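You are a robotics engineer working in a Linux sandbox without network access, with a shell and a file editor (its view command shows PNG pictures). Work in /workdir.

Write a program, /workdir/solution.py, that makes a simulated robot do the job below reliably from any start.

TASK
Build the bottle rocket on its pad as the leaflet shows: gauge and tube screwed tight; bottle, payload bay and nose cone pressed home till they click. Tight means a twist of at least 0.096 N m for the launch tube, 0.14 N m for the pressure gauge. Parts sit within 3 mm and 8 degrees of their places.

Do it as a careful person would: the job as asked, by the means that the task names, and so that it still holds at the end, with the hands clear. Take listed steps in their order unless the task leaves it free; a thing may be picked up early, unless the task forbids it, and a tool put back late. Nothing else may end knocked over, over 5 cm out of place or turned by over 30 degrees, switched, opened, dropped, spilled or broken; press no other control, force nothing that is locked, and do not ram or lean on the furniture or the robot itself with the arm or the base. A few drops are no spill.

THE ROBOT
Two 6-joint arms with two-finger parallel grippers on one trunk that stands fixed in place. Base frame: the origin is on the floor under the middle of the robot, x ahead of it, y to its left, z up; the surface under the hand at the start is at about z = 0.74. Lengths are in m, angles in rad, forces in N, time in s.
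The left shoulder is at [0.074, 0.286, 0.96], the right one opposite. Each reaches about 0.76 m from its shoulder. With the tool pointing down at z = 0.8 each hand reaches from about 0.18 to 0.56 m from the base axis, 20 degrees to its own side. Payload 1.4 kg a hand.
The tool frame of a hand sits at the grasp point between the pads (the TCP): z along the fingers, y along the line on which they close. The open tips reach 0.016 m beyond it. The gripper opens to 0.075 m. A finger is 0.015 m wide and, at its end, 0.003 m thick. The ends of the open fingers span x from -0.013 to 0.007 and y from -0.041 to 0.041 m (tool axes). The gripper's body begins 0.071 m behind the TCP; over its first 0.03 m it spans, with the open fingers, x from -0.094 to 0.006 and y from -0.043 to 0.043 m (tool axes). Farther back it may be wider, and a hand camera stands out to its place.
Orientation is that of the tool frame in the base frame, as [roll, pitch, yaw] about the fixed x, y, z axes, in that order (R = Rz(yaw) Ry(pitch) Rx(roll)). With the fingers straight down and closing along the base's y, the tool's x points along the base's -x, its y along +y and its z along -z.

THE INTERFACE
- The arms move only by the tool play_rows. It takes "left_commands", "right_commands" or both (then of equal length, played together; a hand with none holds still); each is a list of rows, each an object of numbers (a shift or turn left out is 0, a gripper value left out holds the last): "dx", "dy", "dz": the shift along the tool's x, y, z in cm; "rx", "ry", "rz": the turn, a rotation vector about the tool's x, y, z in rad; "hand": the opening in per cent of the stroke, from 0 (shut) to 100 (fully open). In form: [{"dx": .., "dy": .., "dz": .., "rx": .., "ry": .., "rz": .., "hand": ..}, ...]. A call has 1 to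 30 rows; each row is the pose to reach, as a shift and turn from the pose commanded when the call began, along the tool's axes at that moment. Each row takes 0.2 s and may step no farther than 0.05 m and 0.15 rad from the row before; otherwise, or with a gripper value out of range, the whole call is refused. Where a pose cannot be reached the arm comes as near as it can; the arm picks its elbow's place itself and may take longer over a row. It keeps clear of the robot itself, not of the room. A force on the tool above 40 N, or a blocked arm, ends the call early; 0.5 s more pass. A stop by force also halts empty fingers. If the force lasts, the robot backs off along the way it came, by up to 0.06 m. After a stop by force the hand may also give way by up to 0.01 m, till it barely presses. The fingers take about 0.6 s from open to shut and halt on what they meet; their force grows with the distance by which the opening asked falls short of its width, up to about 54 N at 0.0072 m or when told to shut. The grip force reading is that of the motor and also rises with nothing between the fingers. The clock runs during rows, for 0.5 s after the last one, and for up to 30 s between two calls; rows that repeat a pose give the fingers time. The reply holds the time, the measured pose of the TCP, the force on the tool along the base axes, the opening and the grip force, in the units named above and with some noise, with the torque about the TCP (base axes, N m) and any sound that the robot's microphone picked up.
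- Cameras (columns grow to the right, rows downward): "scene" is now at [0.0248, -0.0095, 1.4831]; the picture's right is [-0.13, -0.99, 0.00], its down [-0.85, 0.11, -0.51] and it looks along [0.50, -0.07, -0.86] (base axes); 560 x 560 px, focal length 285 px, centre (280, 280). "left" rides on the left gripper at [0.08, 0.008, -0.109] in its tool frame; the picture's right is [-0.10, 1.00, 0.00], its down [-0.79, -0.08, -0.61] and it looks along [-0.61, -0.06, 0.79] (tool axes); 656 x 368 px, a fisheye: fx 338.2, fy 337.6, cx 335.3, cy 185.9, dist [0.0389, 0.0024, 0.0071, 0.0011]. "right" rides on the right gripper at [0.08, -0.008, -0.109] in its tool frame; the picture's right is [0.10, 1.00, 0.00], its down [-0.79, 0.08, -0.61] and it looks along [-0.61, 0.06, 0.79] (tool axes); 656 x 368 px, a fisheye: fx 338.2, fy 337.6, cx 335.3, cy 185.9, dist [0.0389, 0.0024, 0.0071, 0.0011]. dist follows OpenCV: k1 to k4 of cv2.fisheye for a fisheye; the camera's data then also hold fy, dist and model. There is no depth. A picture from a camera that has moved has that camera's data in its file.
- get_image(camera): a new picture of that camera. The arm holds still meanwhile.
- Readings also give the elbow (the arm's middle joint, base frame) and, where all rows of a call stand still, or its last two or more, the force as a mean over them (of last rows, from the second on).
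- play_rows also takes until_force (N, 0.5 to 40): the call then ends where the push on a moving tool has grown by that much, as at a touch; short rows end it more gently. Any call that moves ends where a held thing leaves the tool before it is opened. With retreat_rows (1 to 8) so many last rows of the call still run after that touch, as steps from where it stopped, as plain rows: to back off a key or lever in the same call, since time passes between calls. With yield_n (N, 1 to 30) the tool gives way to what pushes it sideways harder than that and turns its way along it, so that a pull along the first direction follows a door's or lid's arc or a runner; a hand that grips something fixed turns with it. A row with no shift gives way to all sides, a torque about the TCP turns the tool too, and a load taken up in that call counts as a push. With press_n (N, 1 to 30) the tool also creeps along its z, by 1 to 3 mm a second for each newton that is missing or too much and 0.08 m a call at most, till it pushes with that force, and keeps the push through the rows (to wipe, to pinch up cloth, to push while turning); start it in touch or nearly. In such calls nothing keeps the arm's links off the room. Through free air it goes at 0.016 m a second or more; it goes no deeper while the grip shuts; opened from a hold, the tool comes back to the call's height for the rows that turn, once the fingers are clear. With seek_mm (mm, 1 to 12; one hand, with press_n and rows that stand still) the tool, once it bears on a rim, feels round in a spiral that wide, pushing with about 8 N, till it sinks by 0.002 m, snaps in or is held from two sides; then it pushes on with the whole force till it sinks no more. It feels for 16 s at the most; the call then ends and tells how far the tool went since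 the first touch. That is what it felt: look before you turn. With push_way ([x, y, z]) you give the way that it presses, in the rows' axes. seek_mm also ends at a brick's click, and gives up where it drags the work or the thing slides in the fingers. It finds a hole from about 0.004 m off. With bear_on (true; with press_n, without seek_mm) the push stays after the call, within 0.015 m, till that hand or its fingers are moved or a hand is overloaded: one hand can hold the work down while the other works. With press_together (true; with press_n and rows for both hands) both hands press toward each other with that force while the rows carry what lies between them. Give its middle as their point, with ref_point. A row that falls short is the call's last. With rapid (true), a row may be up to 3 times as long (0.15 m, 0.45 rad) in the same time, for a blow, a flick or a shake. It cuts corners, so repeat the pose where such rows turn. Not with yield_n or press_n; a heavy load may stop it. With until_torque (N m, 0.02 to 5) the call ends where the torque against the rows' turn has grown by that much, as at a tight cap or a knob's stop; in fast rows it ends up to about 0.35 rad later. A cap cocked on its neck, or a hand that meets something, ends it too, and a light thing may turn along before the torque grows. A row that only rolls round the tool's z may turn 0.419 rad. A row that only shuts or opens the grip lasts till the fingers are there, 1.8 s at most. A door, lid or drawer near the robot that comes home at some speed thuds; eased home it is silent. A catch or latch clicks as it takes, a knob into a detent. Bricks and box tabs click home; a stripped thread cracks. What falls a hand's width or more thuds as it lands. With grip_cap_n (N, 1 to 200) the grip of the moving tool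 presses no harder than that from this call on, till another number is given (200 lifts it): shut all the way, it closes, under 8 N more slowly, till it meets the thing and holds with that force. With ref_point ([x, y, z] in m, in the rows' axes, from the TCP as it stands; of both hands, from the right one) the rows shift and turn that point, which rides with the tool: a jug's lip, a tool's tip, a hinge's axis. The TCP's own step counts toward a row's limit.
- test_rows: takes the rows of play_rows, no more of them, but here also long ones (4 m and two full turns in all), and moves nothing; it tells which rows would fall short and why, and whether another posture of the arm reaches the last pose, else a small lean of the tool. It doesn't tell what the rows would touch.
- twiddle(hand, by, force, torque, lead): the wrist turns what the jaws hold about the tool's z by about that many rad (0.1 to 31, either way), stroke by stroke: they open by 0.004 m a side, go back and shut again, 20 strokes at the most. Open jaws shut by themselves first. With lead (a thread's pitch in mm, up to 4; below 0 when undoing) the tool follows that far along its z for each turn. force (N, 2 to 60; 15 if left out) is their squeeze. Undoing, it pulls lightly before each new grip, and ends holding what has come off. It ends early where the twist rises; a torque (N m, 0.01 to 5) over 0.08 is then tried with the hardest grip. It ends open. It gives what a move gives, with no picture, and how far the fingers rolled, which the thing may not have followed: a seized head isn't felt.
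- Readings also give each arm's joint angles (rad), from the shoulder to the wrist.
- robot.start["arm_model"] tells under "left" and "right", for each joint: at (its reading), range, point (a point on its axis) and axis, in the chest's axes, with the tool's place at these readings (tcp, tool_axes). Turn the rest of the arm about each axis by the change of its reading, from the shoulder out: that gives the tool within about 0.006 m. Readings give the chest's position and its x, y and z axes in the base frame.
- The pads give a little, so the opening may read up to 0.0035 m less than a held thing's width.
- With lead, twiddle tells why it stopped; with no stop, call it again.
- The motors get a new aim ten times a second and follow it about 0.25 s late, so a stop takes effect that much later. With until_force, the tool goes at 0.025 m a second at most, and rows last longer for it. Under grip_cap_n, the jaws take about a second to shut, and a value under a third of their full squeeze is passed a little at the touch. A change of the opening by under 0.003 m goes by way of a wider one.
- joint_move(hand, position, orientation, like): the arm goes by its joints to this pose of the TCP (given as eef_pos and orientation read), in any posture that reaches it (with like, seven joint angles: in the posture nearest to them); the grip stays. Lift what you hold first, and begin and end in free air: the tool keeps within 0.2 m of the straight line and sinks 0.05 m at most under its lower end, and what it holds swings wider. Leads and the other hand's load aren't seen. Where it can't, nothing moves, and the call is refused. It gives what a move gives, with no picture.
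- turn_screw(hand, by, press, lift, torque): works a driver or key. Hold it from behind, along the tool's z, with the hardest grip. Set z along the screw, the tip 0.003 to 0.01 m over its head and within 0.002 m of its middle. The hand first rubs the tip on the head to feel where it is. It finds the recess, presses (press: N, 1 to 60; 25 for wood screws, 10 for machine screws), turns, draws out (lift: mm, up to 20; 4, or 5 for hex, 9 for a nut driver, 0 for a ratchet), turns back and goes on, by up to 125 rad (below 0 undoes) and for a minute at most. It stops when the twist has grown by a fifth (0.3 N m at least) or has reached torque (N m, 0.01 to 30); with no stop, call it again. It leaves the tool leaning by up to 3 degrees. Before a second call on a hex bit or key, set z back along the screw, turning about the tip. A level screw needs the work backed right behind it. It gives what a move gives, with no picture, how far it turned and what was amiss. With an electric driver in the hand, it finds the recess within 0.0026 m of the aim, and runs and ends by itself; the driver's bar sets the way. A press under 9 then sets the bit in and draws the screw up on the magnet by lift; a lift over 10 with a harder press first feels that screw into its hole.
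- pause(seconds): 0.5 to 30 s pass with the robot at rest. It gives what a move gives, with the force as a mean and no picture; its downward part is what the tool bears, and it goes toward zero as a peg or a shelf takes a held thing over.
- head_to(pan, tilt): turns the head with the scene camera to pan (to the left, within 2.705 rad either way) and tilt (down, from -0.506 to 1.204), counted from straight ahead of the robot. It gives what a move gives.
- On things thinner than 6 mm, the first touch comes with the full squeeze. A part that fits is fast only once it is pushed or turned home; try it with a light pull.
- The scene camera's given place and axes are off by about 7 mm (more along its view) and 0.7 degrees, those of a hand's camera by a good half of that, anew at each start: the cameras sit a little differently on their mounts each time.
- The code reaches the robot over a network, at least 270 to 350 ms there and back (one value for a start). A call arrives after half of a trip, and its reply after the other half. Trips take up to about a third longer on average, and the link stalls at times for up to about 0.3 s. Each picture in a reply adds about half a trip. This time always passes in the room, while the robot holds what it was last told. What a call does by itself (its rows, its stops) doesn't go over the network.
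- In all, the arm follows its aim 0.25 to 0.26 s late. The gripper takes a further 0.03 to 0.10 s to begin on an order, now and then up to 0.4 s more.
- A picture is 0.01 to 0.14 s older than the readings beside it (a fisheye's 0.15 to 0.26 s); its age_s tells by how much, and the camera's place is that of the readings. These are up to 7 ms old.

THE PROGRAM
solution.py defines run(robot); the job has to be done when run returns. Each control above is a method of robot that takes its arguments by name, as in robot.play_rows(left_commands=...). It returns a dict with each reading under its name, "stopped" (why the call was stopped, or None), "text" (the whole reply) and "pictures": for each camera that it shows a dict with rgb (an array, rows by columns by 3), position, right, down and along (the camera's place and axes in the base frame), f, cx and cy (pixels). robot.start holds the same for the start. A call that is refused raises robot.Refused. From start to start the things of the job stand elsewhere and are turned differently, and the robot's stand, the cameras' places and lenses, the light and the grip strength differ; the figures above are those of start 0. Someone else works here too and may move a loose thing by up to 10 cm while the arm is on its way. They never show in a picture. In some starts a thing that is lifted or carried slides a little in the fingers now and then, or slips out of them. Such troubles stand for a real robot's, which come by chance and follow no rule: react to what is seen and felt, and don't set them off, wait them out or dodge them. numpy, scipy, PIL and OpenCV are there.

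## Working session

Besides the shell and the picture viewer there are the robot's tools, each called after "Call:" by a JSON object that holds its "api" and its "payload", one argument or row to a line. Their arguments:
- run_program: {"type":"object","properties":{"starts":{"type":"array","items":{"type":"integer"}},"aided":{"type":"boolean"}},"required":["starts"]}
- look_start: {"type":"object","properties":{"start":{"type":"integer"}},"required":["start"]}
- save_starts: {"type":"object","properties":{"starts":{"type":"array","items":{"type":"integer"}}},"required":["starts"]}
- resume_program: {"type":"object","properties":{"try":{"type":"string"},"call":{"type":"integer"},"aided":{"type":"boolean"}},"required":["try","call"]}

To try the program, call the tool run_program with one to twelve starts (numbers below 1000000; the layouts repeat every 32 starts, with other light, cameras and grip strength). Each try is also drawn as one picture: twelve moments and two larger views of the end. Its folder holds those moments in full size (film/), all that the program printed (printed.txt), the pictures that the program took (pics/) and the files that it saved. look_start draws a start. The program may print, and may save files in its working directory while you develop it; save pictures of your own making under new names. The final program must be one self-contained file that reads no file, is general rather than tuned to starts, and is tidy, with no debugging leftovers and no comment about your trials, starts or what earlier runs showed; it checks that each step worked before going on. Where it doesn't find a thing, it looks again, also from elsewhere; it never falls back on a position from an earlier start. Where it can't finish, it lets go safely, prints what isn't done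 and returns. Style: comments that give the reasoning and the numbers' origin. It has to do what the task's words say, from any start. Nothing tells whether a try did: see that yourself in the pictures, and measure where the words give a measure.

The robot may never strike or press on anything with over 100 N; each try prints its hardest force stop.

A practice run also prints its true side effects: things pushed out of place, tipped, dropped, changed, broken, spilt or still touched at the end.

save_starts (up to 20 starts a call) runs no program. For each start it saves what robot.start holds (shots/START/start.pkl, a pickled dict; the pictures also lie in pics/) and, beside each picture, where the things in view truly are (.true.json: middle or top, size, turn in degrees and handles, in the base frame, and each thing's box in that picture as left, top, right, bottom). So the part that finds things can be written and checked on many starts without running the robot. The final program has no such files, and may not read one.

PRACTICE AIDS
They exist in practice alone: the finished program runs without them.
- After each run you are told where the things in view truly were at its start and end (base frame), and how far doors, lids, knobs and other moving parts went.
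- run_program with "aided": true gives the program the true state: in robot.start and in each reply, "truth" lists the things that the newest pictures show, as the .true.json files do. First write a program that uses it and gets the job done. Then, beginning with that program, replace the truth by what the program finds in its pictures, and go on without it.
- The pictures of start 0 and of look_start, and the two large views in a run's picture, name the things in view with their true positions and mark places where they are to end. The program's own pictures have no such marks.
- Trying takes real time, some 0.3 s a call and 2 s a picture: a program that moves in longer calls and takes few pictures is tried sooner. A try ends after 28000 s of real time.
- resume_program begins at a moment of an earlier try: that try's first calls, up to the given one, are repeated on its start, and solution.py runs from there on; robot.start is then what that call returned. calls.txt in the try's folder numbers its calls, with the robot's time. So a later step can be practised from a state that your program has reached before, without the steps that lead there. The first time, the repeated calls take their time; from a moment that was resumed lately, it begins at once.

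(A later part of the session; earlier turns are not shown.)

```bash
cd /workdir; cat src/m_job.py
```

```text
# ---------------------------------------------------------------------------
# The job
# ---------------------------------------------------------------------------

# The leaflet's steps: the part, its base, the height of its seat over the base's foot, and its fit.
# The squeezed seal rubs on the tube, and an arm that meets resistance gives way outward, which would
# roll the seal's near side up onto the tube's chamfer. So it is brought down 2 mm short.
STEPS = [('gauge', 'stud', 0, Fit(0.0115, 0.0115, 0.0015, rests=0.006)),
         ('tube', 'socket', 0.004, Fit(0.016, 0.016, 0.0015, rests=0.006)),
         ('seal', 'tube', 0.016, Fit(0.079, 0.079, 0.001, rests=0.064, push=0, shove=0, short=0.002)),
         ('collar', 'tube', -0.004, Fit(0.028, 0.099, 0.0012)),
         ('can', 'collar', 0.038, Fit(0.008, 0.061, 0.0012)),
         *[('fin', 'can', 0, Fit(0.0443, 0.052, 0.0006, push=0, shove=3))] * 4,
         ('bottle', 'tube', 0.024, Fit(0.071, 0.073, 0.001, push=7, snaps=True)),
         ('bay', 'bottle', 0.117, Fit(0.022, 0.022, 0.001, push=7, snaps=True)),
         ('ballast', 'bay', 0.0245, Fit(0.008, 0.008, 0.0015, push=1)),
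         ('chute', 'ballast', 0.013, Fit(0.005, 0.007, 0.0015, push=1)),
         ('nose', 'bay', 0.024, Fit(0.0086, 0.0475, 0.001, push=7, snaps=True))]
LATE_PARTS = ('bottle', 'bay', 'ballast', 'chute', 'nose')
PITCH = 0.002
THREADS = dict(gauge=0.4, tube=0.28)
ANY_TURN = np.arange(0, TURN, SPIN_STEP)


class Job(Hands):
    def work(self):
        self.survey()
        self.persist(self.look_ahead)
        for number, step in enumerate(STEPS):
            if done(self, number, step[0]): continue #DEV
            mark(self) #DEV
            self.persist(self.add, *step)
            if step[0] in ('fin', 'bottle', 'nose') and not self.free_rails():
                self.persist(self.square_fins, (2 if step[0] == 'fin' else 4) * DEG)

    def persist(self, task, *arguments):
        for self.world.setbacks in range(10):
            try:
                return task(*arguments)
            except Trouble as trouble:
                note('TROUBLE', trouble) #DEV
                last = trouble
                with contextlib.suppress(Trouble):
                    self.recover()
        raise last

    def recover(self):
        """Get the hands free of whatever went wrong."""
        thing = self.held()
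        self.world.jostle()
        if thing and (thing.built or thing.screwed or self.has_clicked(thing.seat)):
            self.let_go(thing.seat)
        elif thing:
            thing.parent.ease()
            self.lift(thing, 0)

    def add(self, kind, base_kind, height, fit):
        """Fetch a part and fit it."""
        base, held = self.parts[base_kind], self.held()
        # After setbacks a new grip may do better.
        if held and (held.kind != kind or self.world.setbacks % 3 == 2 or self.can_is_cocked()):
            self.set_aside(held)
        self.rotate_can(0)
        thing = self.held() or self.parts.get(kind) or self.next_fin()
        note(f'=== {kind}') #DEV
        seat = thing.seat if thing.seat and thing.seat.base is base else None     # of an earlier attempt
        if seat and not thing.found and kind not in THREADS and not fit.snaps:
            with contextlib.suppress(Trouble):
                return self.check_seat(seat)
        self.seek(thing)
        if seat and thing.parent is base:
            low = seat.height() < fit.rests + 0.005
            if low and kind in THREADS:
                return self.screw(seat)
            if low and fit.snaps and self.world.setbacks % 4:
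                self.take_in_place(seat, DEG)
                self.press_down(seat)
                return self.finish(seat)
            if self.shows_home(seat):
                return self.confirm(seat)
            # Is the seal's high side, 10.5 mm from its middle, past the chamfer at the tube's top?
            if kind == 'seal' and seat.height() + 0.0105 * math.sin(lean(seat.there())) < fit.mouth - 0.0045:
                return self.sweep(seat)

        def goals(router):
            if kind == 'fin':
                return ([router.station(base.pose() @ rail, base, fit) for rail in self.free_rails()]
                        + ([] if router.in_hand else self.turned_rails(router, fit)))
            return [router.station(base.pose() @ frame(height * UP), base, fit, ANY_TURN, kind in THREADS)]

        thing.screwed = False
        seat = self.bring(thing, goals)
        return self.screw(seat) if kind in THREADS else self.finish(seat)

    def finish(self, seat):
        clicked = self.has_clicked(seat)
        self.let_go(seat)
        self.confirm(seat, clicked)

    def bring(self, thing, goals):
        """Take a thing to one of the stations that goals(router) gives, by way of other places if
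        need be, and lower it there. Returns its seat; it is still held."""
        for _ in range(14):
            self.seek(self.parts['pad'])
            self.seek(thing)
            leg = self.next_leg(thing, goals)
            if leg.cost == np.inf:
                self.make_room(thing)
                continue
            note(f'leg {leg.cost:.1f} {leg.arm.name} tilt {math.degrees(math.acos(-leg.grip.pose[2, 2])):.0f}', 'goal' if leg.end is leg.goal else 'air' if leg.meeting else leg.end.pose[:3, 3] * 100) #DEV
            if leg.goal.turn:
                self.rotate_can(leg.goal.turn)
            elif thing.parent not in self.arms:
                self.take(thing, leg.arm, leg.grip, leg.taken_at)
                self.lift(thing)
            elif leg.meeting:
                self.hand_over(thing, *leg.meeting)
            else:
                base, pose = leg.end.base, spun(leg.end.pose, leg.left_at)
                seat = Seat(thing, base, inv(base.pose()) @ pose if base else pose, leg.end.fit)
                self.lower(seat)
                if leg.end is leg.goal:
                    return seat
                self.let_go(seat)
        raise Trouble(f'the {thing.kind} has been set down time and again')

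    def next_leg(self, thing, goals):
        """Plan a thing's route. Odd grips are thought of only if the good ones won't do well."""
        router = Router(self.world, thing, self.grip if thing.parent in self.arms else None)
        leg = router.route(goals(router))
        if router.in_hand or leg.cost < 5 * LEG_COST:
            return leg
        router = Router(self.world, thing, odd=True)
        return min(leg, router.route(goals(router)), key=lambda leg: leg.cost)

    def loose_parts(self):
        return [t for t in self.world.things if t.found and t.parent is None and t.kind not in FURNITURE]

    def can_take(self, thing):
        return any(Router(self.world, thing, odd=odd).source().cost.min() < 8 for odd in (False, True))

    def make_room(self, thing):
        """Set aside a part that keeps the hands from a thing, or else draw the thing nearer."""
        for other in sorted(self.loose_parts(), key=lambda t: norm(t.place() - thing.place()))[:5]:
            if other is not thing and not self.held():
                other.found = False
                helps = self.can_take(thing)
                other.found = True
                if helps and not self.can_take(thing) and self.can_take(other):
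                    return self.set_aside(other)
        self.rake(thing)

    def look_ahead(self):
        """Set aside the parts that the finished rocket would shut in."""
        rocket = self.parts['rocket']
        for thing in filter(None, [self.held(), *self.loose_parts()]):
            rocket.found = True
            shut_in = thing.kind in LATE_PARTS and not self.can_take(thing)
            rocket.found = False
            if thing.parent in self.arms or shut_in and self.can_take(thing):
                self.set_aside(thing)

    def set_aside(self, thing):
        """Put a part well clear of the rocket, of the robot, and of the ways to the farthest parts."""
        note(f'=== aside {thing.kind}') #DEV
        avoid = [np.linspace(self.parts['socket'].place(), (0.15, 0, TABLE), 9)]
        avoid += [np.linspace(shoulder(np.sign(t.place()[1])), t.place(), 20)[8:]
                  for t in self.loose_parts() if t is not thing and t.place()[0] > 0.62]

        def goals(router):
            stations = [station for more in router.relays() for station in more if not station.giver]
            for station in stations:
                apart = norm((np.vstack(avoid) - station.pose[:3, 3])[:, :2]).min()
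                station.cost += 0 if station.base else (max(0.2 - apart, 0) / 0.03) ** 2
            return stations

        self.let_go(self.bring(thing, goals))

    def shows_home(self, seat):
        """Whether the last look found a thing in its seat: within the task's 3 mm, and upright."""
        there = seat.there()
        note(f'home? {seat.thing.kind}', there[:3, 3] * 1e3, 'lean %.1f' % (lean(there) / DEG), 'score %.2f' % self.world.scores.get(seat.thing, np.nan)) #DEV
        return self.world.scores.get(seat.thing, 0) > 0.13 and abs(there[2, 3]) < 0.003 and lean(there) < COCKED

    def confirm(self, seat, felt=False):
        """Count a part as built if it has been felt to be fast in its seat, or shows there.
        If it doesn't at once, each hand in turn goes to have a better look."""
        thing, lookouts, views = seat.thing, list(self.arms), []
        while not (self.shows_home(seat) or felt):
            if not lookouts:
                self.doubt(thing)
                if not thing.found:
                    self.world.find(thing, views, 0.4)
                    note('  find', thing.kind, self.world.polls, thing.parent and thing.parent.kind) #DEV
                raise Trouble(f'the {thing.kind} does not sit in its place')
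            self.lend_an_eye(lookouts.pop(), thing, [])
            views += self.look_closely(thing)
        thing.put(seat.base, spun(seat.local, heading(seat.there()[:3, 0])), six(0.4, 0.4, 0.6, 0.4, 0.4, 1))
        thing.built = True

    def check_seat(self, seat):
        """See whether a part that is not in a hand has dropped into its seat."""
        thing = seat.thing
        thing.put(seat.base, seat.local, six(0.8, 0.8, 3, 1.5, 1.5, 1.5))
        thing.found = True
        self.world.scores.pop(thing, None)
        self.confirm(seat)

    def sweep(self, seat):
        """Push the seal down the tube, with a fingertip on either side. Where it has wedged, a pull
        would only wedge it harder and drag the pad along."""
        note('=== sweep') #DEV
        router = Router(self.world, seat.thing)
        router.grips = straddles()
        station = router.station(seat.pose(), seat.base, seat.fit)
        costs = station.cost + [grip.cost for grip in router.grips]
        i, j = np.unravel_index(costs.argmin(), costs.shape)
        if costs[i, j] == np.inf:
            raise Trouble('no way to push the seal down')
        arm, grip = self.arms[i], router.grips[j]

        def aim(height):
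            return spun(seat.pose() @ frame(height * UP), station.spin[i, j]) @ grip.pose

        arm.opening = grip.opening
        self.travel(arm, aim(seat.fit.clear + HOVER))
        for height in seat.fit.clear + HOVER / 2, seat.fit.clear:
            self.look(arm, seat.base)
            arm.settle(aim(height))
        for height in np.linspace(seat.fit.clear, -0.005, 13)[1:]:
            arm.line(aim(height), 0.005)
            lag = offset(aim(height), arm.tool)[2]
            note(f'  sweep {height * 1e3:.0f}', offset(aim(height), arm.tool)[:3] * 1e3, arm.force) #DEV
            if lag > 0.012:     # some 4 N
                break
            arm.trim(aim(height + lag), [0.5, 0.5, 0, 0.5, 0.5, 0.5])
        arm.ease()
        arm.grip(0.05)
        arm.line(aim(seat.fit.clear + HOVER), 0.012)
        self.check_seat(seat)

    def screw(self, seat):
        """Turn a part clockwise, stroke by stroke, until two strokes running find it tight."""
        thing = seat.thing
        note(f'=== screw {thing.kind}') #DEV
        thing.screwed = True
        if thing.parent in self.arms:
            self.park(self.other(thing.parent))
            self.stroke(seat, self.room_to_turn(thing))
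            self.let_go(seat)
            mark(self) #DEV
        arm, grip, spin, angle = Router(self.world, thing).swing(-TURN)
        self.take(thing, arm, grip, spin)
        total, was_tight = 0, False
        while True:
            went, tight = self.stroke(seat, angle)
            total -= went
            note(f'total {total / TURN:.2f}') #DEV
            self.leave(seat)
            if tight and was_tight or total > 5 * TURN:
                break
            was_tight = tight
            arm.follow(self.arc(arm, thing.pose() @ grip.pose, thing.pose(), -went), 0.02)
            self.look(arm, thing)
            note('height %.1f' % (1e3 * seat.height())) #DEV
            arm.settle(spun(thing.pose(), -went) @ grip.pose)
            self.shut(thing, arm, grip, -went)
        self.draw_back(arm, thing)
        if not tight:
            raise Trouble(f'the {thing.kind} does not get tight')
        self.confirm(seat, total > 1.2 * TURN)

    def stroke(self, seat, angle):
        """Turn a held part by up to angle. Returns how far it went, and whether it is tight."""
        arm, axis = seat.thing.parent, seat.base.pose()
        start = shifted(arm.tool, -0.003 * UP)
        free = arm.follow(self.arc(arm, start, axis, angle, -angle / TURN * PITCH), 0.012, until_torque=0.15)
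        went = stop = self.turned(start, arm.tool, angle / 2)
        note(f'stroke {went:.2f} of {angle:.2f} M', (arm.moment * 100), 'F', arm.force, 'lag %.0f' % (arm.roll_lag() * 1e3)) #DEV
        if free or arm.stopped == 'out of reach' and went < -0.3:
            return went, False
        arm.lead[3:] = 0
        aim, upright = went, -arm.tool[2, 2]
        while aim > max(angle - 0.1, stop - 0.7):
            aim -= 0.05 if arm.roll_lag() < 0.015 else 0.025
            arm.line(shifted(swung(start, axis[:3, 3], rot_z(aim)), aim / TURN * PITCH * UP))
            went = self.turned(start, arm.tool, angle / 2)
            note(f'  step {aim:.3f} {went:.3f} M', (arm.moment * 100), 'F', arm.force, 'lag %.0f' % (arm.roll_lag() * 1e3)) #DEV
            if arm.roll_lag() > 0.01 + 0.09 * THREADS[seat.thing.kind] * upright:
                return went, True
        return went, False

    def room_to_turn(self, thing):
        router = Router(self.world, thing, self.grip)
        costs = router.costs(spun(thing.pose(), -np.arange(1, 19) * SPIN_STEP), 0)[self.arms.index(thing.parent), :, -1]
        return -SPIN_STEP * max(np.cumprod(costs < costs[0] + 2.5).sum(), 1)

    def free_rails(self):
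        taken = [fin.local[:3, 3] for fin in self.world.fins if fin.built]
        return [rail for rail in RAILS if all(norm(rail[:3, 3] - p) > 0.02 for p in taken)]

    def next_fin(self):
        """One that has gone astray, else the nearest: its slot is then free for passing on the far ones."""
        return min((fin for fin in self.world.fins if not fin.built),
                   key=lambda fin: fin.place()[0] * (fin.known() and fin.parent is not self.parts['can']))

    def turned_rails(self, router, fit):
        """The stations that a fin could go to if the can, which is loose, were turned first."""
        can, rails = self.parts['can'], self.free_rails()
        saved, options = can.local, []
        askew = heading((inv(self.parts['pad'].pose()) @ can.pose())[:3, 0])
        for facing in np.arange(0, TURN, 15 * DEG) - askew:
            turn, rail = min(((wrap(facing - heading(rail[:3, 0])), rail) for rail in rails), key=lambda p: abs(p[0]))
            can.local = spun(saved, turn)
            station = router.station(can.pose() @ rail, can, fit)
            station.cost += 1 + 0.2 * abs(turn) + 0.3 * (abs(wrap(askew + turn, TURN / 4)) > 0.1)
            station.turn = turn * (abs(turn) > 0.1)
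            options.append(station)
        can.local = saved
        return options

    def can_is_cocked(self):
        return self.parts['can'].built and lean(self.parts['can'].local) > COCKED

    def rotate_can(self, angle):
        """Turn the can on the collar, and set it upright if it isn't."""
        can, collar, seat = self.parts['can'], self.parts['collar'], self.parts['can'].seat
        while (cocked := self.can_is_cocked()) or abs(angle) > 1.5 * DEG:
            note(f'turn can {angle / DEG:.0f} {cocked}') #DEV
            arm, part = self.take_in_place(seat, angle or DEG)
            if cocked:
                arm.settle(seat.tool(0.01))
                arm.press(seat.tool(0), can.place(), 3)
            start = arm.tool
            arm.follow(self.arc(arm, start, collar.pose(), part), 0.012)
            arm.settle(swung(start, collar.place(), rot_z(part)))
            angle -= self.turned(start, arm.tool, part)
            self.let_go(seat)
            self.confirm(seat)

    def square_fins(self, within):
        """See that the fins stand square to the pad, as the leaflet shows them. The can is loose, and
        whatever rubs on it turns it."""
        can, turns = self.parts['can'], np.arange(-40, 50, 5) * DEG
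        for idle in self.arms * 3:
            views = [self.look(arm, self.parts['pad']) for arm in self.arms if not arm.parked]
            scores = np.array([self.world.poll(can, spun(can.pose(), turn), views)[0] for turn in turns])
            if scores.max() < SEEN or not scores.all():     # the fins are not well in view
                self.lend_an_eye(idle, can, [])
                continue
            turn = turns[np.argmax(scores - 0.1 * abs(turns))]
            self.world.anchor(can, can.parent, spun(can.local, turn), six(0.4, 0.4, 0.6, 0.4, 0.4, 4), views)
            askew = wrap(heading((inv(self.parts['pad'].pose()) @ can.pose())[:3, 0]), TURN / 4)
            note(f'askew {askew / DEG:.1f}') #DEV
            if abs(askew) < within:
                return
            self.rotate_can(-askew)

    def wind_up(self):
        """Put down what is still held, and get the hands clear."""
        for _ in range(3):
            with contextlib.suppress(Trouble):
                self.recover()
                if self.held():
                    self.set_aside(self.held())
        for arm in self.arms:
            with contextlib.suppress(Trouble):
                self.park(arm)

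    def missing(self):
        return [thing.kind for thing in self.world.things
                if thing.kind in HOLDS and not thing.built]


def run(robot):
    job = Job(robot)
    try:
        job.work()
    except Trouble as trouble:
        print(f'Given up, because {trouble}. Not fitted: {", ".join(job.missing()) or "nothing"}.')
    job.wind_up()
```

```bash
cd /workdir; cat x_grip.py; cat sh.py; cat src/i_arm.py; cat dev.py
```

```text
LIMIT=215; MINUTES=11
def STOP(job):
    k=int(abs(TAP.start['left_eef_pos'][0]*1e4)+abs(TAP.start['right_eef_pos'][1]*1e4))
    job.survey(); w=job.world; seal=job.parts['seal']; BRIEF.clear()
    tips=np.array([(x,0,FINGER[0,0]) for x in FINGER[0,1:3]])*MM; point=np.array([0,0,.004])
    for trial in range(12):
        xw=(2.3,6.0,4.3,7.7)[(k+trial)%4]; want=(30,40)[(k//4+trial//4)%2]
        try:
            job.seek(seal); r=Router(w,seal); r.grips=[]; tilts=(20,30,40,50,60)
            for tilt in tilts:
                pose=frame(point,pointing(0,tilt*DEG))@frame(-np.array([xw,0,12])*MM); pose[2,3]+=max(0,.0005-carry(pose,tips)[:,2].min())
                r.grips+=tried_grip('seal',pose,point,33,16,abs(tilt-want)/3)
            s=r.source(); c=s.cost+[g.cost for g in r.grips]; i,j=np.unravel_index(c.argmin(),c.shape)
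            if c[i,j]==np.inf: BRIEF.append('0 none'); break
            arm,grip=job.arms[i],r.grips[j]; home=seal.pose()
            job.take(seal,arm,grip,s.spin[i,j]); at=lambda:'(%.1f,%.1f)'%tuple(carry(seal.local,seal.shape.centre)[[0,2]]*1e3)
            BRIEF.append(f'{TAP.n} x{xw} t{tilts[j]} {at()}'); place=seal.pose()
            job.lift(seal); T=arm.tool; inw=level(heading(shoulder(arm.side)-T[:3,3]))
            for _ in range(2):
                arm.follow(arm.reach([shifted(T,.025*UP+.02*inw),shifted(T,.005*UP)]*2),0.025,hold=5); job.watch(seal)
            BRIEF[-1]+='>'+at()
            seat=Seat(seal,None,frame([*place[:2,3],TABLE],rot_z(heading(seal.pose()[:3,0]))),SET_DOWN)
            arm.line(seat.tool(0.004)); arm.line(seat.tool(-0.002)); job.let_go(seat)
        except Trouble as e:
            BRIEF[-1:]=[(BRIEF or [''])[-1]+' !'+str(e)[8:25]]
            with contextlib.suppress(Trouble): job.recover()
    raise Enough
# where the seal sits in the fingers, look by look
exec(open('/workdir/off.py').read())
w=newworld(); M=w.state.members; A=[M.index(a) for a in w.arms]; S=M.index(w.parts['seal'])
for d in [d for p in sys.argv[1].split(',') for d in sorted(glob.glob(f'/workdir/runs/{p}*'))]:
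    L=loadall(d+'/looks.pkl'); log=open(d+'/log.txt').read(); line=''; bias=None
    for l,nx in zip(L,L[1:]):
        e=l['world']['members'][S]; c=[x for x in l['truth'] or [] if NAMES.get(x['name'])=='seal']
        if e['parent'] in A and S in l['focus']:
            if M[l['camera']].parent is not M[e['parent']]: continue
            f=nx['world']['members'][S]; T=l['world']['members'][e['parent']]['tool']
            if not line: line=f"{os.path.basename(d)[:3]}_{d.split('start')[1]} {l['n']} tilt {math.degrees(math.acos(-T[2,2])):.0f} gap {l['world']['members'][e['parent']]['gap']*1e3:.1f} shut {(carry(e['local'],SHAPES['seal'].centre)*1e3)[[0,2]]} >"
            line+=f" {(carry(f['local'],SHAPES['seal'].centre)*1e3)[[0,2]]}" if f['parent']==e['parent'] else ' GONE'
        elif line and e['parent'] not in A: print(line); line=''
    if line: print(line)


# ---------------------------------------------------------------------------
# Moving an arm
# ---------------------------------------------------------------------------

class Arm(ArmModel):
    """The poses given to these methods are where the tool is to be in truth."""

    def __init__(self, robot, state, name, start):
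        super().__init__(state, name, start)
        self.robot = robot
        self.command = self.reading
        self.lead = np.zeros(6)     # what is added to a command, against sag and friction
        self.opening = STROKE
        self.parked = False
        self.stopped, self.heard = None, ''
        self.adrift, self.joint_angles = False, None

    def play(self, commands, **options):
        """Play poses as the motors count them. Returns False if that was stopped on the way."""
        self.parked = False
        for first in range(0, len(commands), 30):
            batch = commands[first:first + 30]
            steps = inv(self.command) @ np.array(batch)
            rows = [dict(zip(('dx', 'dy', 'dz', 'rx', 'ry', 'rz', 'hand'),
                             map(float, (*100 * D[:3, 3], *rotvec(D), 100 * self.opening / STROKE))))
                    for D in steps]
            try:
                reply = self.robot.play_rows(**{f'{self.name}_commands': rows}, **options)
            except self.robot.Refused as refusal:
                raise Trouble(f'a move of the {self.name} arm was refused: {refusal}') from None
            self.read(reply)
            self.command, self.joint_angles = batch[-1], reply[f'{self.name}_joint angles']
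            self.heard += str(reply.get('heard') or '')
            self.stopped = reply['stopped'] or ('out of reach' in reply['text'] and 'out of reach')
            if self.stopped:
                self.command, self.adrift = self.reading, True
                return False
        return True

    def take_bearings(self):
        """After a stop, rows count from where the tool was at that moment, which is not told. Half a
        degree of doubt is 5 mm at arm's length. A move by the joints is given outright, and ends that."""
        here = self.reading
        with contextlib.suppress(self.robot.Refused):
            self.read(self.robot.joint_move(
                hand=self.name, position=here[:3, 3].tolist(), like=list(self.joint_angles),
                orientation=Rotation.from_matrix(here[:3, :3]).as_euler('xyz').tolist()))
            self.command, self.adrift = here, False

    def follow(self, q, pace=0.045, hold=0, **options):
        """Go along joint readings, at most pace (one figure, or one for each) in a row's time."""
        poses = np.concatenate([[self.command], nudged(forward(self.side, q)[2], self.lead)])
        steps = inv(poses[:-1]) @ poses[1:]
        pace = np.broadcast_to(pace, len(q))
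        # A row may step 0.05 m and 0.15 rad; slow rows turn more slowly too.
        time = np.r_[0, np.cumsum(np.maximum(
            norm(steps[:, :3, 3]) / pace, norm(rotvec(steps)) / np.minimum(0.13, 8 * pace)) + 1e-9)]
        commands = []
        for t in np.linspace(0, time[-1], math.ceil(time[-1]) + 1)[1:]:
            i = min(np.searchsorted(time, t), len(q)) - 1
            share = (t - time[i]) / (time[i + 1] - time[i])
            commands.append(nudged(poses[i], share * offset(poses[i], poses[i + 1])))
        return self.play(commands + commands[-1:] * hold, **options)

    def reach(self, poses):
        q = self.solve(np.array(poses))
        if slack(q).min() < 0:
            raise Trouble(f'out of the {self.name} arm\'s reach')
        return q

    def line(self, T, pace=0.015):
        """Go straight to T."""
        if not self.follow(self.reach([T]), pace):
            raise Trouble(f'the {self.name} arm was stopped: {self.stopped}')

    def settle(self, T, across=0.001, along=0.002, tries=4, pace=0.015):
        """Go straight to T, and correct until the readings agree: across and along the upright.
        The height is corrected only once, as the fingers may be standing on something."""
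        self.line(T, pace)
        for again in range(tries):
            miss = offset(self.tool, T)
            if norm(miss[:2]) < across and (abs(miss[2]) < along or again) and norm(miss[3:]) < 0.012:
                return
            self.trim(T, [0.7, 0.7, 0, 0.7, 0.7, 0.7] if again else [0.9, 0.9, 0.9, 0.7, 0.7, 0.7])
            self.line(T, pace)

    def trim(self, T, share=0.9, point=None):
        """From now on, make up for a share of the tool's miss of T, as it shows at some point."""
        miss = offset(self.tool, T)
        lever = np.zeros(3) if point is None else point - self.tool[:3, 3]
        miss[:3] += np.cross(miss[3:], lever)
        miss *= share
        miss[:3] -= np.cross(miss[3:], lever)
        self.lead = np.clip(self.lead + miss, -LEAD_LIMIT, LEAD_LIMIT)

    def press(self, T, point, force):
        """With the tool at T, bear down on a point with so many N.

        Each joint is sent as far beyond as its share of the load calls for. A command that merely
        lay lower would also push outward, and cock the part."""
        torques = np.cross(self.axes, point - self.points) @ (-force * UP)
        if not self.follow(self.reach([T]) + torques / STIFFNESS, 0.008, hold=1):
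            raise Trouble(f'the {self.name} arm was stopped: {self.stopped}')

    def grip(self, opening, squeeze=None):
        """Bring the fingers to an opening, pressing with no more than a squeeze in N on the way."""
        self.opening = min(opening, STROKE)
        self.play([self.command] * (6 if squeeze else 2), **({'grip_cap_n': squeeze} if squeeze else {}))

    def roll_lag(self):
        """By how much the last joint trails its command, clockwise."""
        return (inverse(self.side, self.command) - self.q)[5]

    def ease(self):
        """Stop pushing against whatever the hand has met."""
        self.follow(self.q[None], 0.015)


LEAD_LIMIT = six(10, 10, 14, 2, 2, 2)       # more than sag and friction call for
STIFFNESS = np.array([120, 120, 120, 45, 11, 11])   # of the joints, in N m for each rad of lag


# ------------------------------- development only -------------------------------
import pickle, time, os, sys, traceback
np.set_printoptions(precision=1, suppress=True, linewidth=220)
NAMES={'launch pad':'pad','neck seal':'seal','release collar':'collar','fin can':'can','rocket fin':'fin','ballast weight':'ballast','rolled parachute':'chute','launch tube':'tube','rocket bottle':'bottle','payload bay':'bay','nose cone':'nose','pressure gauge':'gauge','fin holder':'rack','bottle holder':'stand'}
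def snapshot(w):
    M=w.state.members; d=[]
    for m in M:
        e={k:v for k,v in m.__dict__.items() if k not in('state','parent','shape','robot','fingers','camera','at','seat')}
        if hasattr(m,'parent'): e['parent']=M.index(m.parent) if m.parent else None
        d.append(e)
    return dict(members=d,P=np.float32(w.state.P),colours={M.index(k):v for k,v in w.table_colours.items()},footprint=w.footprint)
def restore(w,s):
    M=w.state.members; w.state.P=np.float64(s['P']); w.table_colours={M[k]:v for k,v in s['colours'].items()}; w.footprint=s['footprint']
    if len(s['members'])<len(M): w.state.P=np.pad(w.state.P,(0,6))
    for m,e in zip(M,s['members']):
        m.__dict__.update(e)
        if isinstance(m,Thing) and 'touched' not in e: m.touched=False
        if isinstance(m,Thing) and 'screwed' not in e: m.screwed=False
        if isinstance(m,Thing) and 'missed_at' not in e: m.missed_at=[]
        if 'parent' in e: m.parent=None if e['parent'] is None else M[e['parent']]
class Tap:
    def __init__(s,robot,n=0): s.robot=robot; s.start=robot.start; s.Refused=robot.Refused; s.n=n; s.truth=None; s.moves=open('moves.pkl','wb'); s.clock=0
    def __getattr__(s,k):
        def call(**kw):
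            if s.n>LIMIT or time.time()-T0>60*MINUTES: raise Enough
            r=getattr(s.robot,k)(**kw); s.n+=1; s.clock=r.get('clock',s.clock)
            if k=='get_image': s.truth=r.get('truth')
            if r.get('stopped') or r.get('heard') or 'out of reach' in r['text']:
                extra=[l for l in r['text'].split('\n') if not l.startswith(('clock','left_','right_','chest','head','truth','left joints','right joints','stops so far'))]
                note('  >>',' '.join(extra)[:230])
            return r
        return call
TAP=None; RESUME=None; STOP=None
BRIEF=[]; LOG=None; LIMIT=1600; T0=time.time(); MINUTES=56
class Enough(BaseException): pass
def note(*a):
    if LOG is None: return
    s=' '.join(map(str,a)); print(f'[{TAP.n}]',s,file=LOG,flush=True)
    if s.startswith('aligned') and BRIEF: BRIEF[-1]+='+'
    if s.startswith(('===','turn can','askew')): BRIEF.append(f"{TAP.n} {s.replace('=== ','').split(' [')[0]}")
    if s.startswith('TROUBLE'): BRIEF.append(f'{TAP.n} !{s[8:75]}')
_study=World.study
def study(w,picture,camera,focus=(),widely=False):
    if TAP is None: return _study(w,picture,camera,focus,widely)
    pickle.dump(dict(n=TAP.n,world=snapshot(w),pic={k:v for k,v in picture.items() if k!='rgb'},camera=w.state.members.index(camera),focus=[w.state.members.index(t) for t in focus],search=widely,truth=TAP.truth,grip=JOB.grip and JOB.grip.__dict__),LOOKS); LOOKS.flush()
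    t=time.process_time(); had=[x for x in w.things if x.found]; v=_study(w,picture,camera,focus,widely); CPU[0]+=time.process_time()-t
    s=f"look {'scene' if camera is w.head_camera else camera.parent.name[0]}"
    for x in w.things:
        if x in focus or x.found!=(x in had):
            s+=f" | {x.kind}{'' if x.found else ' LOST'} {w.scores.get(x,np.nan):.2f}"
            c=[t for t in TAP.truth or [] if NAMES.get(t['name'])==x.kind]
            if c and x.known():
                p=x.middle()+(x.pose()[:3,0]*.01 if x.kind=='pad' else 0); t=min(c,key=lambda t:norm(p-t['centre'])); e=(p-t['centre'])*1e3
                if x.kind in('pad','rack','stand'): e[2]=0
                s+=f" e{e} t{lean(x.pose())/DEG:.0f}/{t['tilt']}"
    if '|' in s: note(s)
    return v
World.study=study
_play=Arm.play
def play(a,commands,**o):
    r=_play(a,commands,**o)
    if TAP: pickle.dump(dict(n=TAP.n,arm=a.name,rows=len(commands),cmd=commands[-1],read=a.reading,tool=a.tool,q=a.q,lead=a.lead,force=a.force,moment=a.moment,gap=a.gap,opt=o,stopped=a.stopped),TAP.moves); TAP.moves.flush()
    return r
Arm.play=play
def mark(job):
    if TAP: pickle.dump(dict(n=TAP.n,world=snapshot(job.world),grip=job.grip and job.grip.__dict__),MARKS); MARKS.flush(); note('mark')
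def done(job,number,kind): return number-5<4-len(job.free_rails()) if kind=='fin' else job.parts[kind].built
def loadall(fn):
    f=open(fn,'rb'); out=[]
    while True:
        try: out.append(pickle.load(f))
        except EOFError: return out
CPU=[0]
def run(robot):
    global TAP,LOOKS,MARKS,JOB,LOG
    LOG=open('log.txt','w')
    LOOKS=open('looks.pkl','wb'); MARKS=open('marks.pkl','wb'); TAP=Tap(robot,RESUME[1] if RESUME else 0); start=robot.start
    if RESUME:
        import glob
        TAP.start=dict(start,pictures=pickle.load(open('/workdir/shots/0/start.pkl','rb'))['pictures'])
    JOB=job=Job(TAP)
    if RESUME:
        m=[m for f in('looks','marks') for m in loadall(f'/workdir/runs/{RESUME[0]}/{f}.pkl') if m['n']==RESUME[1]][-1]; restore(job.world,m['world']); job.survey=lambda:None; job.grip=m['grip'] and Grip(**m['grip'])
        for t in job.world.things:
            if t.built: t.seat=Seat(t,t.parent,t.local,SET_DOWN)
    try: (STOP or Job.work)(job); job.wind_up()
    except (Trouble,Enough) as e: BRIEF.append('END '+repr(e)); traceback.print_exc(file=LOG)
    except Exception: BRIEF.append(traceback.format_exc()[-500:])
    B=[b for i,b in enumerate(BRIEF) if b.split(' ',1)[-1] not in [x.split(' ',1)[-1] for x in BRIEF[max(0,i-2):i]] or 'fin' in b]
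    LOG.flush(); print('; '.join(B)[-1300:],f'| cpu {time.process_time():.0f} real {(time.time()-T0)/60:.0f} min')
```

```bash
cd /workdir; cat src/a_base.py src/k_scout.py; ls runs | tail -30
```

```text
import contextlib
import dataclasses
import functools
import itertools
import math
import operator
from dataclasses import dataclass

import cv2
import numpy as np
from scipy.ndimage import minimum_filter1d
from scipy.sparse.csgraph import dijkstra
from scipy.spatial import ConvexHull
from scipy.spatial.distance import cdist
from scipy.spatial.transform import Rotation

MM = 1e-3
DEG = math.pi / 180
TURN = 2 * math.pi
TABLE = 0.74
UP = np.array([0.0, 0.0, 1.0])


class Trouble(Exception):
    """A step did not go as planned; it may be tried again."""


# ---------------------------------------------------------------------------
# Rigid motions, as 4 x 4 matrices (most helpers take stacks of them too)
# ---------------------------------------------------------------------------

def frame(p=(0, 0, 0), R=np.eye(3)):
    p = np.asarray(p, float)
    T = np.zeros(np.broadcast_shapes(p.shape[:-1], R.shape[:-2]) + (4, 4))
    T[..., :3, :3], T[..., :3, 3], T[..., 3, 3] = R, p, 1
    return T


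def rot(w):
    """The rotation matrix of a rotation vector."""
    x, y, z = w
    a = math.sqrt(x * x + y * y + z * z) + 1e-12
    K = np.array([[0, -z, y], [z, 0, -x], [-y, x, 0]]) / a
    return np.eye(3) + math.sin(a) * K + (1 - math.cos(a)) * K @ K


def rot_about(k, a):
    i, j = (k + 1) % 3, (k + 2) % 3
    R = np.zeros(np.shape(a) + (3, 3))
    R[..., k, k] = 1
    R[..., i, i] = R[..., j, j] = np.cos(a)
    R[..., j, i] = np.sin(a)
    R[..., i, j] = -R[..., j, i]
    return R


rot_x, rot_y, rot_z = (functools.partial(rot_about, k) for k in range(3))


def rotvec(R):
    return Rotation.from_matrix(R[..., :3, :3]).as_rotvec()


def inv(T):
    R = T[..., :3, :3].swapaxes(-1, -2)
    return frame(-(R @ T[..., :3, 3:])[..., 0], R)


def carry(T, points):
    points = np.asarray(points, float)
    if points.ndim == 1:
        return T[..., :3, :3] @ points + T[..., :3, 3]
    return points @ T[..., :3, :3].swapaxes(-1, -2) + T[..., None, :3, 3]


def nudged(T, d):
    """T shifted by d[:3] and turned about its own origin by d[3:], both in the outer axes."""
    return frame(T[..., :3, 3] + d[:3], rot(d[3:]) @ T[..., :3, :3])


def offset(A, B):
    """The d for which nudged(A, d) is B."""
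    return np.r_[B[:3, 3] - A[:3, 3], rotvec(B[:3, :3] @ A[:3, :3].T)]


def shifted(T, d):
    return frame(T[..., :3, 3] + d, T[..., :3, :3])


def spun(T, angle):
    """T turned about its own z."""
    return T @ frame(R=rot_z(angle))


def swung(T, centre, R):
    """T turned by R about a point."""
    return frame(centre - R @ centre, R) @ T


def norm(v):
    return np.sqrt((np.asarray(v) ** 2).sum(-1))


def unit(v):
    return v / (norm(v)[..., None] + 1e-12)


def wrap(a, period=TURN):
    return (a + period / 2) % period - period / 2


def heading(v):
    return np.arctan2(v[..., 1], v[..., 0])


def level(a):
    return np.stack([np.cos(a), np.sin(a), np.zeros_like(a)], -1)


def lean(T):
    return math.acos(np.clip(T[2, 2], -1, 1))


def onto(a, b):
    """The smallest rotation that takes the direction a to b."""
    axis = np.cross(a, b)
    return rot(unit(axis) * math.atan2(norm(axis), np.dot(a, b)))


def twists(axes, points):
    """Columns (shift of the world's origin, turn) of unit turns about the given lines."""
    return np.hstack([np.cross(points, axes), axes]).T


def pose_twists(origin, axes=np.eye(3)):
    """The twists of three shifts along, and three turns about, the columns of axes."""
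    return np.hstack([np.vstack([axes, np.zeros((3, 3))]), twists(axes.T, origin)])


def six(*values):
    """Three lengths in mm and three angles in degrees, in m and rad."""
    return np.array(values) * np.repeat([MM, DEG], 3)


# ---------------------------------------------------------------------------
# Looking and moving about
# ---------------------------------------------------------------------------

class Scout:
    def __init__(self, robot):
        self.robot = robot
        self.world = World(robot.start, functools.partial(Arm, robot))
        self.arms, self.parts = self.world.arms, self.world.parts

    def look(self, arm, *focus, widely=False):
        picture = self.robot.get_image(camera=arm.name)['pictures'][arm.name]
        return self.world.study(picture, arm.camera, focus, widely)

    def look_closely(self, *focus):
        """Look with each hand that is out over the table. The view from the side has the last word."""
        scores, views = {}, []
        for arm in sorted(self.arms, key=lambda arm: arm is not focus[0].parent):
            if not arm.parked:
                views.append(self.look(arm, *focus))
                scores.update({t: max(s, scores.get(t, -1)) for t, s in self.world.scores.items()})
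        self.world.scores = scores
        return views

    def other(self, arm):
        return self.arms[self.arms[0] is arm]

    def look_from_above(self):
        for arm in self.arms:
            self.park(arm)
        picture = self.robot.get_image(camera='scene')['pictures']['scene']
        self.world.head.local = camera_pose(picture)
        return self.world.study(picture, self.world.head_camera)

    def travel(self, arm, T):
        """Go to T by a clear way, the other arm having made room."""
        self.park(self.other(arm))
        self.move(arm, T)

    def move(self, arm, T):
        if arm.adrift:
            arm.take_bearings()
        space = Space(self.world, arm, loaded=True)
        gap = max(arm.gap, arm.opening)
        q = space.path(arm.reach([T])[0], gap)
        arm.lead = np.array([0, 0, SAG, 0, 0, 0])
        room = minimum_filter1d(space.clearance(q, gap), 9)     # so that it slows down in good time
        if not arm.follow(q, np.clip(0.005 + 1.2 * room, 0.008, 0.045)):
            raise Trouble(f'the {arm.name} arm was stopped: {arm.stopped}')

    def park(self, arm):
        if not arm.parked and not any(thing.parent is arm for thing in self.world.things):
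            self.move(arm, self.post(arm, 65, 0.27, 1.0, 10, 65))
            arm.parked = True

    @staticmethod
    def post(arm, bearing, out, z, tilt, facing):
        """A pose by bearing and distance from the shoulder; degrees count to the arm's own side."""
        place = shoulder(arm.side) + out * level(arm.side * bearing * DEG)
        return frame([*place[:2], z], pointing(arm.side * facing * DEG, tilt * DEG))

    def lend_an_eye(self, arm, thing, moves):
        """Bring the other hand's camera to where it sees a held thing's foot across the view of
        the holding hand, which tells depth poorly. It leaves room for some moves of that hand."""
        helper, foot = self.other(arm), thing.place()
        way, far, dip, aside, tilt = np.array(list(itertools.product(
            np.arange(0, 360, 15) * DEG, (0.2, 0.25, 0.3, 0.36), np.array([15, 25, 35, 45]) * DEG,
            np.array([-35, 0, 35]) * DEG, np.array([10, 22, 34, 46]) * DEG))).T
        rays = np.cos(dip)[:, None] * level(way) - np.sin(dip)[:, None] * UP
        tools = frame(foot - far[:, None] * rays, pointing(way + aside, tilt)) @ frame(-helper.camera.local[:3, 3])
        x, y, z = np.einsum('nij,ni->jn', (tools @ helper.camera.local)[:, :3, :3], rays)
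        across, down = abs(np.arctan2(x, z)) / DEG, np.arctan2(y, z) / DEG
        # The fingers fill the middle of the picture's lower half.
        shown = (across < 38) & (down > -20) & (down < np.where(across > 26, 8, -9))
        q = helper.solve(tools)
        able = shown & (slack(q) > 0.15)
        rays, far, tools, q = rays[able], far[able], tools[able], q[able]
        if not len(q):
            return
        space = Space(self.world, helper)
        space.other = np.vstack([space.other + [*move, 0] for move in (np.zeros(3), *moves)])
        worth = norm(np.cross(rays, unit(foot - arm.camera.place()))) / (far + 0.1)
        bodies = arm.bodies(helper.camera) + [(t.shape, t.pose(), t) for t in self.world.things
                                              if t.known() and t is not thing]
        points, best = carry(thing.pose(), thing.shape.skin), []
        for i in np.argsort(-worth):
            if len(best) < 25 and space.clearance(q[i:i + 1], helper.gap)[0] > 0.025:
                eye = (tools[i] @ helper.camera.local)[:3, 3]
                hidden = cast(bodies, eye, unit(points - eye))[0] < norm(points - eye) - 0.003
                best.append((worth[i] * (1 - hidden.mean()), i))
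        for worth, i in sorted(best)[:-4:-1]:
            with contextlib.suppress(Trouble):
                note(f'helper worth {worth:.1f} far {far[i]}') #DEV
                return self.move(helper, tools[i])

    def survey(self):
        """Find everything. Seeing the same things from many postures also tells the arms' errors."""
        world = self.world
        self.polls = {} #DEV
        self.robot.head_to(pan=0, tilt=0.95)
        views = [self.look_from_above()]
        for arm, post in itertools.product(self.arms, SURVEY):
            for kind in LANDMARKS:
                if not self.parts[kind].found:
                    world.find(self.parts[kind], views[-1:], SURE, fallen=False)
            self.travel(arm, self.post(arm, *post))
            views.append(self.look(arm, widely=True))
        # What shows surely is placed first, so that no doubtful thing can take its place.
        things = [self.parts[kind] for kind in TELLTALES if kind not in ('tube', 'fin')]
        for needed, fallen in (SURE, False), (SEEN, True), (SEEN / 2, False):
            for thing in things:
                if needed == SURE or not thing.found:
                    world.find(thing, views, needed, fallen)
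                    self.polls[thing.kind] = world.polls #DEV

    def seek(self, thing):
        """Find a thing, if it has been lost sight of: from above, then from ever more sides.
        Whatever else is missing is sought along with it."""
        if thing.known():
            return
        note(f'=== seek {thing.kind}') #DEV
        views = [self.look_from_above()]
        last = thing.last_place if thing.last_place is not None else self.parts['pad'].place()
        posts = sorted(((arm, self.post(arm, *post)) for arm in self.arms for post in SURVEY),
                       key=lambda p: norm(carry(p[1], [-0.08, 0, 0.2]) - last))
        for count, (arm, T) in enumerate(posts, 1):
            with contextlib.suppress(Trouble):
                self.travel(arm, shifted(T, 0.02 * UP))
                views.append(self.look(arm))
            # After setbacks it may be a look-alike that is found first, so more views are waited for.
            if count % 2 or count < 2 * min(self.world.setbacks, 5):
                continue
            for lost in self.world.things:
                if not lost.found and lost.kind != 'rocket':
                    self.world.find(lost, views, np.interp(count, (2, 8, 12), (SURE, SEEN, 0.7 * SEEN)))
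                    note('  find', lost.kind, self.world.polls, lost.parent and lost.parent.kind) #DEV
            if thing.known():
                return
        raise Trouble(f'the {thing.kind} is not to be seen')


SAG = 0.003
LANDMARKS = ('pad', 'rack', 'stand', 'can', 'collar', 'nose')
SURVEY = [(45, 0.2, 0.97, 0, 20), (15, 0.38, 0.97, 4, -60), (-30, 0.43, 0.97, 12, -55),
          (0, 0.36, 1.0, 28, -5), (-15, 0.32, 0.97, 0, 10), (-45, 0.2, 0.97, 0, 5)]
057_start136
057_start137
057_start148
057_start155
057_start156
057_start157
058_start160
058_start161
058_start162
058_start163
058_start165
058_start167
058_start169
058_start171
058_start174
058_start177
058_start180
058_start187
059_start129
059_start131
059_start132
059_start133
059_start148
059_start156
059_start161
059_start162
059_start163
059_start165
059_start169
059_start187
```

```bash
cd /workdir; export OMP_NUM_THREADS=1 OPENBLAS_NUM_THREADS=1; grep -n -A4 "^FINGER" src/d_arm_model.py src/*.py | head -12; python3 sh.py 059 | sed 's/  */ /g; s/gap [0-9.]* shut//; s/\[ /[/g; s/ \]/]/g' | cut -c5-
```

```text
src/c_parts.py:104:FINGER = np.array([(15.0, 6.6, -5.7, 0.0, 2.65, 2.65),
src/c_parts.py-105-                   (-12.1, 6.5, -28.4, 0.65, 7.6, 5.0),
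src/c_parts.py-106-                   (-50.5, 6.7, -64.7, 3.7, 23.3, 9.0),
src/c_parts.py-107-                   (-60.0, 4.5, -80.0, 4.5, 25.2, 12.0)])
src/c_parts.py-108-
--
src/c_parts.py:119:FINGERS = {side: finger_shape(side) for side in (-1, 1)}
src/c_parts.py-120-# The gripper's body with its slides, its motor, and the camera on its stalk, in the tool's frame.
src/c_parts.py-121-PALM = (Shape().box('any', (-94, 8), (-58, 58), (-101, -61))
src/c_parts.py-122-        .box('any', (-80, -8), (-36, 36), (-200, -101))
src/c_parts.py-123-        .box('any', (-10, 66), (-12, 12), (-135, -112)).done())
--
129 43 tilt 39  [5.3 13.3] > [5.7 13.7] [5.6 22.2] GONE
129 75 tilt 40  [8.6 12.6] > [8.1 12.7] [7.9 12.9] GONE
129 103 tilt 39  [3.4 15.] > [4.7 16.2] [4.8 16.7] GONE
129 127 tilt 39  [7.3 11.5] > [7.4 11.8] [7.3 11.9] GONE
129 149 tilt 30  [5.3 13.4] > [5.9 14.2] [5.9 14.4] GONE
129 172 tilt 29  [8.6 12.] > [8.9 12.5] [8.9 12.6] GONE
129 201 tilt 30  [7. 12.8] > [7.5 13.5] [6. 20.7] GONE
131 47 tilt 41  [10.6 11.4] > [10.1 11.4] [10. 11.6] GONE
131 71 tilt 39  [4.2 14.] > [6. 15.5] [6.2 16.] GONE
131 95 tilt 39  [6.7 12.4] > [6.6 12.5] [10. 18.7] GONE
131 129 tilt 39  [4.6 13.] > [4.6 13.1] [4.6 13.2] GONE
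131 152 tilt 30  [8.7 11.5] > [8.4 11.6] [8.3 11.6] GONE
131 178 tilt 29  [2.7 14.5] > [3. 15.2] [2.8 15.5] GONE
131 206 tilt 30  [7.9 12.] > [8.3 12.7] [8.2 13.] GONE
132 40 tilt 39  [2.9 14.1] > [3.6 14.7] [3.6 14.9] GONE
132 64 tilt 39  [6.2 12.6] > [6. 12.8] [6. 13.] GONE
132 86 tilt 39  [4.3 13.5] > [4.4 13.7] [4.3 14.] GONE
132 108 tilt 39  [9. 11.5] > [8.2 11.2] [8.2 11.5] GONE
132 132 tilt 29  [2.5 14.1] > [4.1 15.3] [5.1 21.5] GONE
132 160 tilt 29  [5.2 14.7] > [5. 14.7] [5. 14.7] GONE
132 183 tilt 29  [8.5 11.4] > [10. 12.8] GONE
132 206 tilt 39  [3.9 13.7] > [3.9 13.8] [3.8 13.9] GONE
133 42 tilt 30  [9.2 11.9] > [9.1 12.] [9. 12.1] GONE
133 65 tilt 29  [3.5 14.6] > [4.8 15.9] [3.4 22.7] GONE
133 88 tilt 30  [7.9 12.2] > [8.9 13.2] [9.4 14.1] GONE
133 112 tilt 29  [4.1 14.2] > [3.8 14.1] [3.7 14.2] GONE
133 136 tilt 40  [4.6 14.8] > [5. 15.2] [5. 15.4] GONE
133 162 tilt 40  [7.3 12.1] > [7.3 12.4] [7.1 12.6] GONE
133 188 tilt 40  [5.7 13.4] > [6.7 14.4] [6.7 14.6] GONE
133 211 tilt 30  [7.9 12.4] > [7.3 12.4] [7.2 12.6]
148 42 tilt 39  [8.2 12.3] > [8.2 12.4] [8.2 12.5] GONE
148 74 tilt 39  [8. 12.4] > [8. 12.8] [7.9 13.1] GONE
148 102 tilt 40  [4.7 13.7] > [5.2 14.3] [5.2 14.5] GONE
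148 126 tilt 29  [7.5 13.7] > [7.4 13.9] [7.4 14.] GONE
148 152 tilt 29  [5. 13.5] > [5.9 14.5] [5.9 14.6] GONE
148 178 tilt 30  [9.2 11.8] > [9.6 11.9] [9.7 11.8] GONE
148 202 tilt 29  [4.2 14.1] > [4.8 14.9] [4.7 15.1] GONE
156 43 tilt 29  [7. 12.8] > [8.7 14.3] [8.8 14.6] GONE
156 65 tilt 29  [4. 13.2] > [5.4 14.5] [6.1 15.5] GONE
156 94 tilt 29  [6.3 11.6] > [6.9 12.4] [6.8 12.8] GONE
156 124 tilt 39  [8.1 13.] > [9.2 13.6] [1.1 7.8] GONE
156 151 tilt 39  [7.8 12.1] > [8.3 11.9] [8.3 11.8] GONE
156 176 tilt 39  [3.7 14.9] > [4.5 15.4] [4.6 15.5] GONE
156 199 tilt 29  [6.8 12.8] > [8.1 13.7] [9.1 17.7] GONE
161 42 tilt 29  [8.5 11.2] > [9.6 12.3] [9.6 12.7] GONE
161 64 tilt 30  [3.5 14.] > [3.5 14.4] [3.3 14.6] GONE
161 87 tilt 30  [7.7 12.1] > [8.9 13.2] [9.3 14.1] GONE
161 111 tilt 29  [3.9 13.7] > [3.9 14.1] [3.7 14.4] GONE
161 133 tilt 40  [8.5 11.4] > [8.5 11.5] [8.4 11.6] GONE
161 155 tilt 39  [3.6 14.] > [3.5 20.7] GONE
161 184 tilt 41  [7.1 12.4] > [7.5 13.] [7.5 13.3] GONE
161 210 tilt 39  [2.9 14.5] > [3.3 19.9] GONE
162 43 tilt 29  [5.3 12.6] > [5.8 13.1] [5.7 13.3] GONE
162 103 tilt 30  [8.8 11.1] > [8.9 11.4] [8.8 11.7] GONE
162 126 tilt 29  [2.2 14.9] > [3.5 16.1] [3.5 16.3] GONE
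162 148 tilt 40  [7.6 10.] > [7.8 10.3] [7.7 10.4] GONE
162 174 tilt 39  [3.4 14.1] > [4.4 15.2] [5.2 21.] GONE
162 200 tilt 40  [10.5 12.3] > GONE
163 46 tilt 39  [3.7 13.3] > [4. 13.7] [4.1 13.7] GONE
163 69 tilt 40  [6.4 11.7] > [6.5 11.7] [6.5 11.6] GONE
163 95 tilt 39  [2.2 14.5] > [2.5 14.7] GONE
163 129 tilt 29  [3.9 13.2] > [3.9 13.2] [3.9 13.3] GONE
163 151 tilt 30  [8.3 10.8] > [8.3 11.2] [8.2 11.4] GONE
163 174 tilt 29  [1.4 14.] > [2.2 14.6] [3.9 21.8] GONE
163 214 tilt 39  [4.2 13.] > [4.9 18.9]
165 44 tilt 39  [4.5 13.4] > [4.5 13.5] [4.5 13.7] GONE
165 66 tilt 40  [7.9 11.8] > [7.6 11.8] [7.4 12.] GONE
165 88 tilt 39  [3.6 14.8] > [3.8 15.3] [3.7 15.5] GONE
165 111 tilt 40  [6.8 12.2] > [6.9 12.5] [6.8 12.7] GONE
165 132 tilt 29  [3.1 13.6] > [3.7 14.5] [3.6 14.7] GONE
165 156 tilt 29  [8.3 12.1] > [8. 12.1] [7.9 12.2] GONE
165 181 tilt 30  [2.8 14.6] > [2.8 14.8] [2.7 15.] GONE
165 207 tilt 30  [6.6 12.2] > [7. 12.8] [7.7 18.9]
169 46 tilt 40  [8.2 11.3] > [10.1 12.8] GONE
169 75 tilt 40  [5.2 13.6] > [6.8 15.] GONE
169 107 tilt 40  [9.1 11.1] > GONE
169 129 tilt 39  [3.6 14.9] > [3.5 15.2] [3.4 15.3] GONE
169 153 tilt 30  [7.6 12.6] > [8.2 13.2] [8.5 13.7] GONE
169 176 tilt 30  [5.5 13.8] > [6.1 14.4] [6. 14.6] GONE
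169 197 tilt 30  [11.5 11.7] > GONE
187 40 tilt 29  [5.8 13.2] > [6.5 13.9] [6.4 14.1] [6.4 14.3] [6.3 14.4] GONE
187 74 tilt 28  [2.7 15.2] > [4.3 16.7] GONE
187 98 tilt 29  [7.5 12.2] > [8.4 13.1] [8.4 13.3] GONE
187 124 tilt 39  [5.2 12.9] > [5.6 13.4] [5.6 13.7] GONE
187 150 tilt 39  [7.2 12.1] > [8.4 13.2] [8.5 13.8] GONE
187 173 tilt 39  [3. 14.] > [4.9 15.6] [5.1 16.3] GONE
187 198 tilt 39  [6.3 12.5] > [6.5 12.8] [6.4 12.9] GONE
```

```bash
cd /workdir; export OMP_NUM_THREADS=1 OPENBLAS_NUM_THREADS=1; cat shx.py | head -30; awk -F'[][]' '$2>=90 && $2<=112' runs/059_start131/log.txt | cut -c1-150;  awk -F'[][]' '$2>=203 && $2<=216' runs/059_start165/log.txt | cut -c1-150
```

```text
# overlays of several runs: shx.py cols RUN:n,n ...
exec(open('/workdir/off.py').read())
cols=int(sys.argv[1]); ims=[]
for a in sys.argv[2:]:
    r,ns=a.split(':'); d=rundir(r); L={l['n']:l for l in loadall(d+'/looks.pkl')}
    for n in map(int,ns.split(',')):
        w,v=replay(d,L[n]); im=cv2.resize(overlay(w,v,1,gamma=.8),(656,368)); cv2.putText(im,f'{r[-2:]}:{n}',(4,16),0,.55,(0,255,0),2); ims.append(im)
ims+=[ims[0]*0]*(-len(ims)%cols)
cv2.imwrite('v/a.png',np.vstack([np.hstack(ims[k:k+cols]) for k in range(0,len(ims),cols)]))
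[93] gap 31.1
[95] look r | seal 0.79 e[-1.3  3.6  0.2] t1/1
[97] look r | seal 0.74 e[-1.2  4.5 10.6] t3/6
[99] look r | seal -0.07 e[-2.2  4.3 25.8] t3/0
[101] === seek seal
[107]   find seal [(0.25, [0.2, -0.2]), (0.25, [0.18, 0.35]), (0.21, [0.18, -0.09])] None
[205] gap 31.4
[207] look l | seal 0.79 e[0.2 4.6 0.5] t1/0
[209]   reconsider seal 215 10 [70. 80. 55. 90.  0. 73. 35. 38.  5. 22.  6.  4. 30.] [ 4.  4.  3.  5. 14.  4.  3.  2. 10.  4. 10.  8. 12.]
[209] look l | seal 0.78 e[ 1.9  2.7 -1. ] t2/1
[211] look l | seal 0.86 e[ 1.4  3.5 -1.4] t2/1
```

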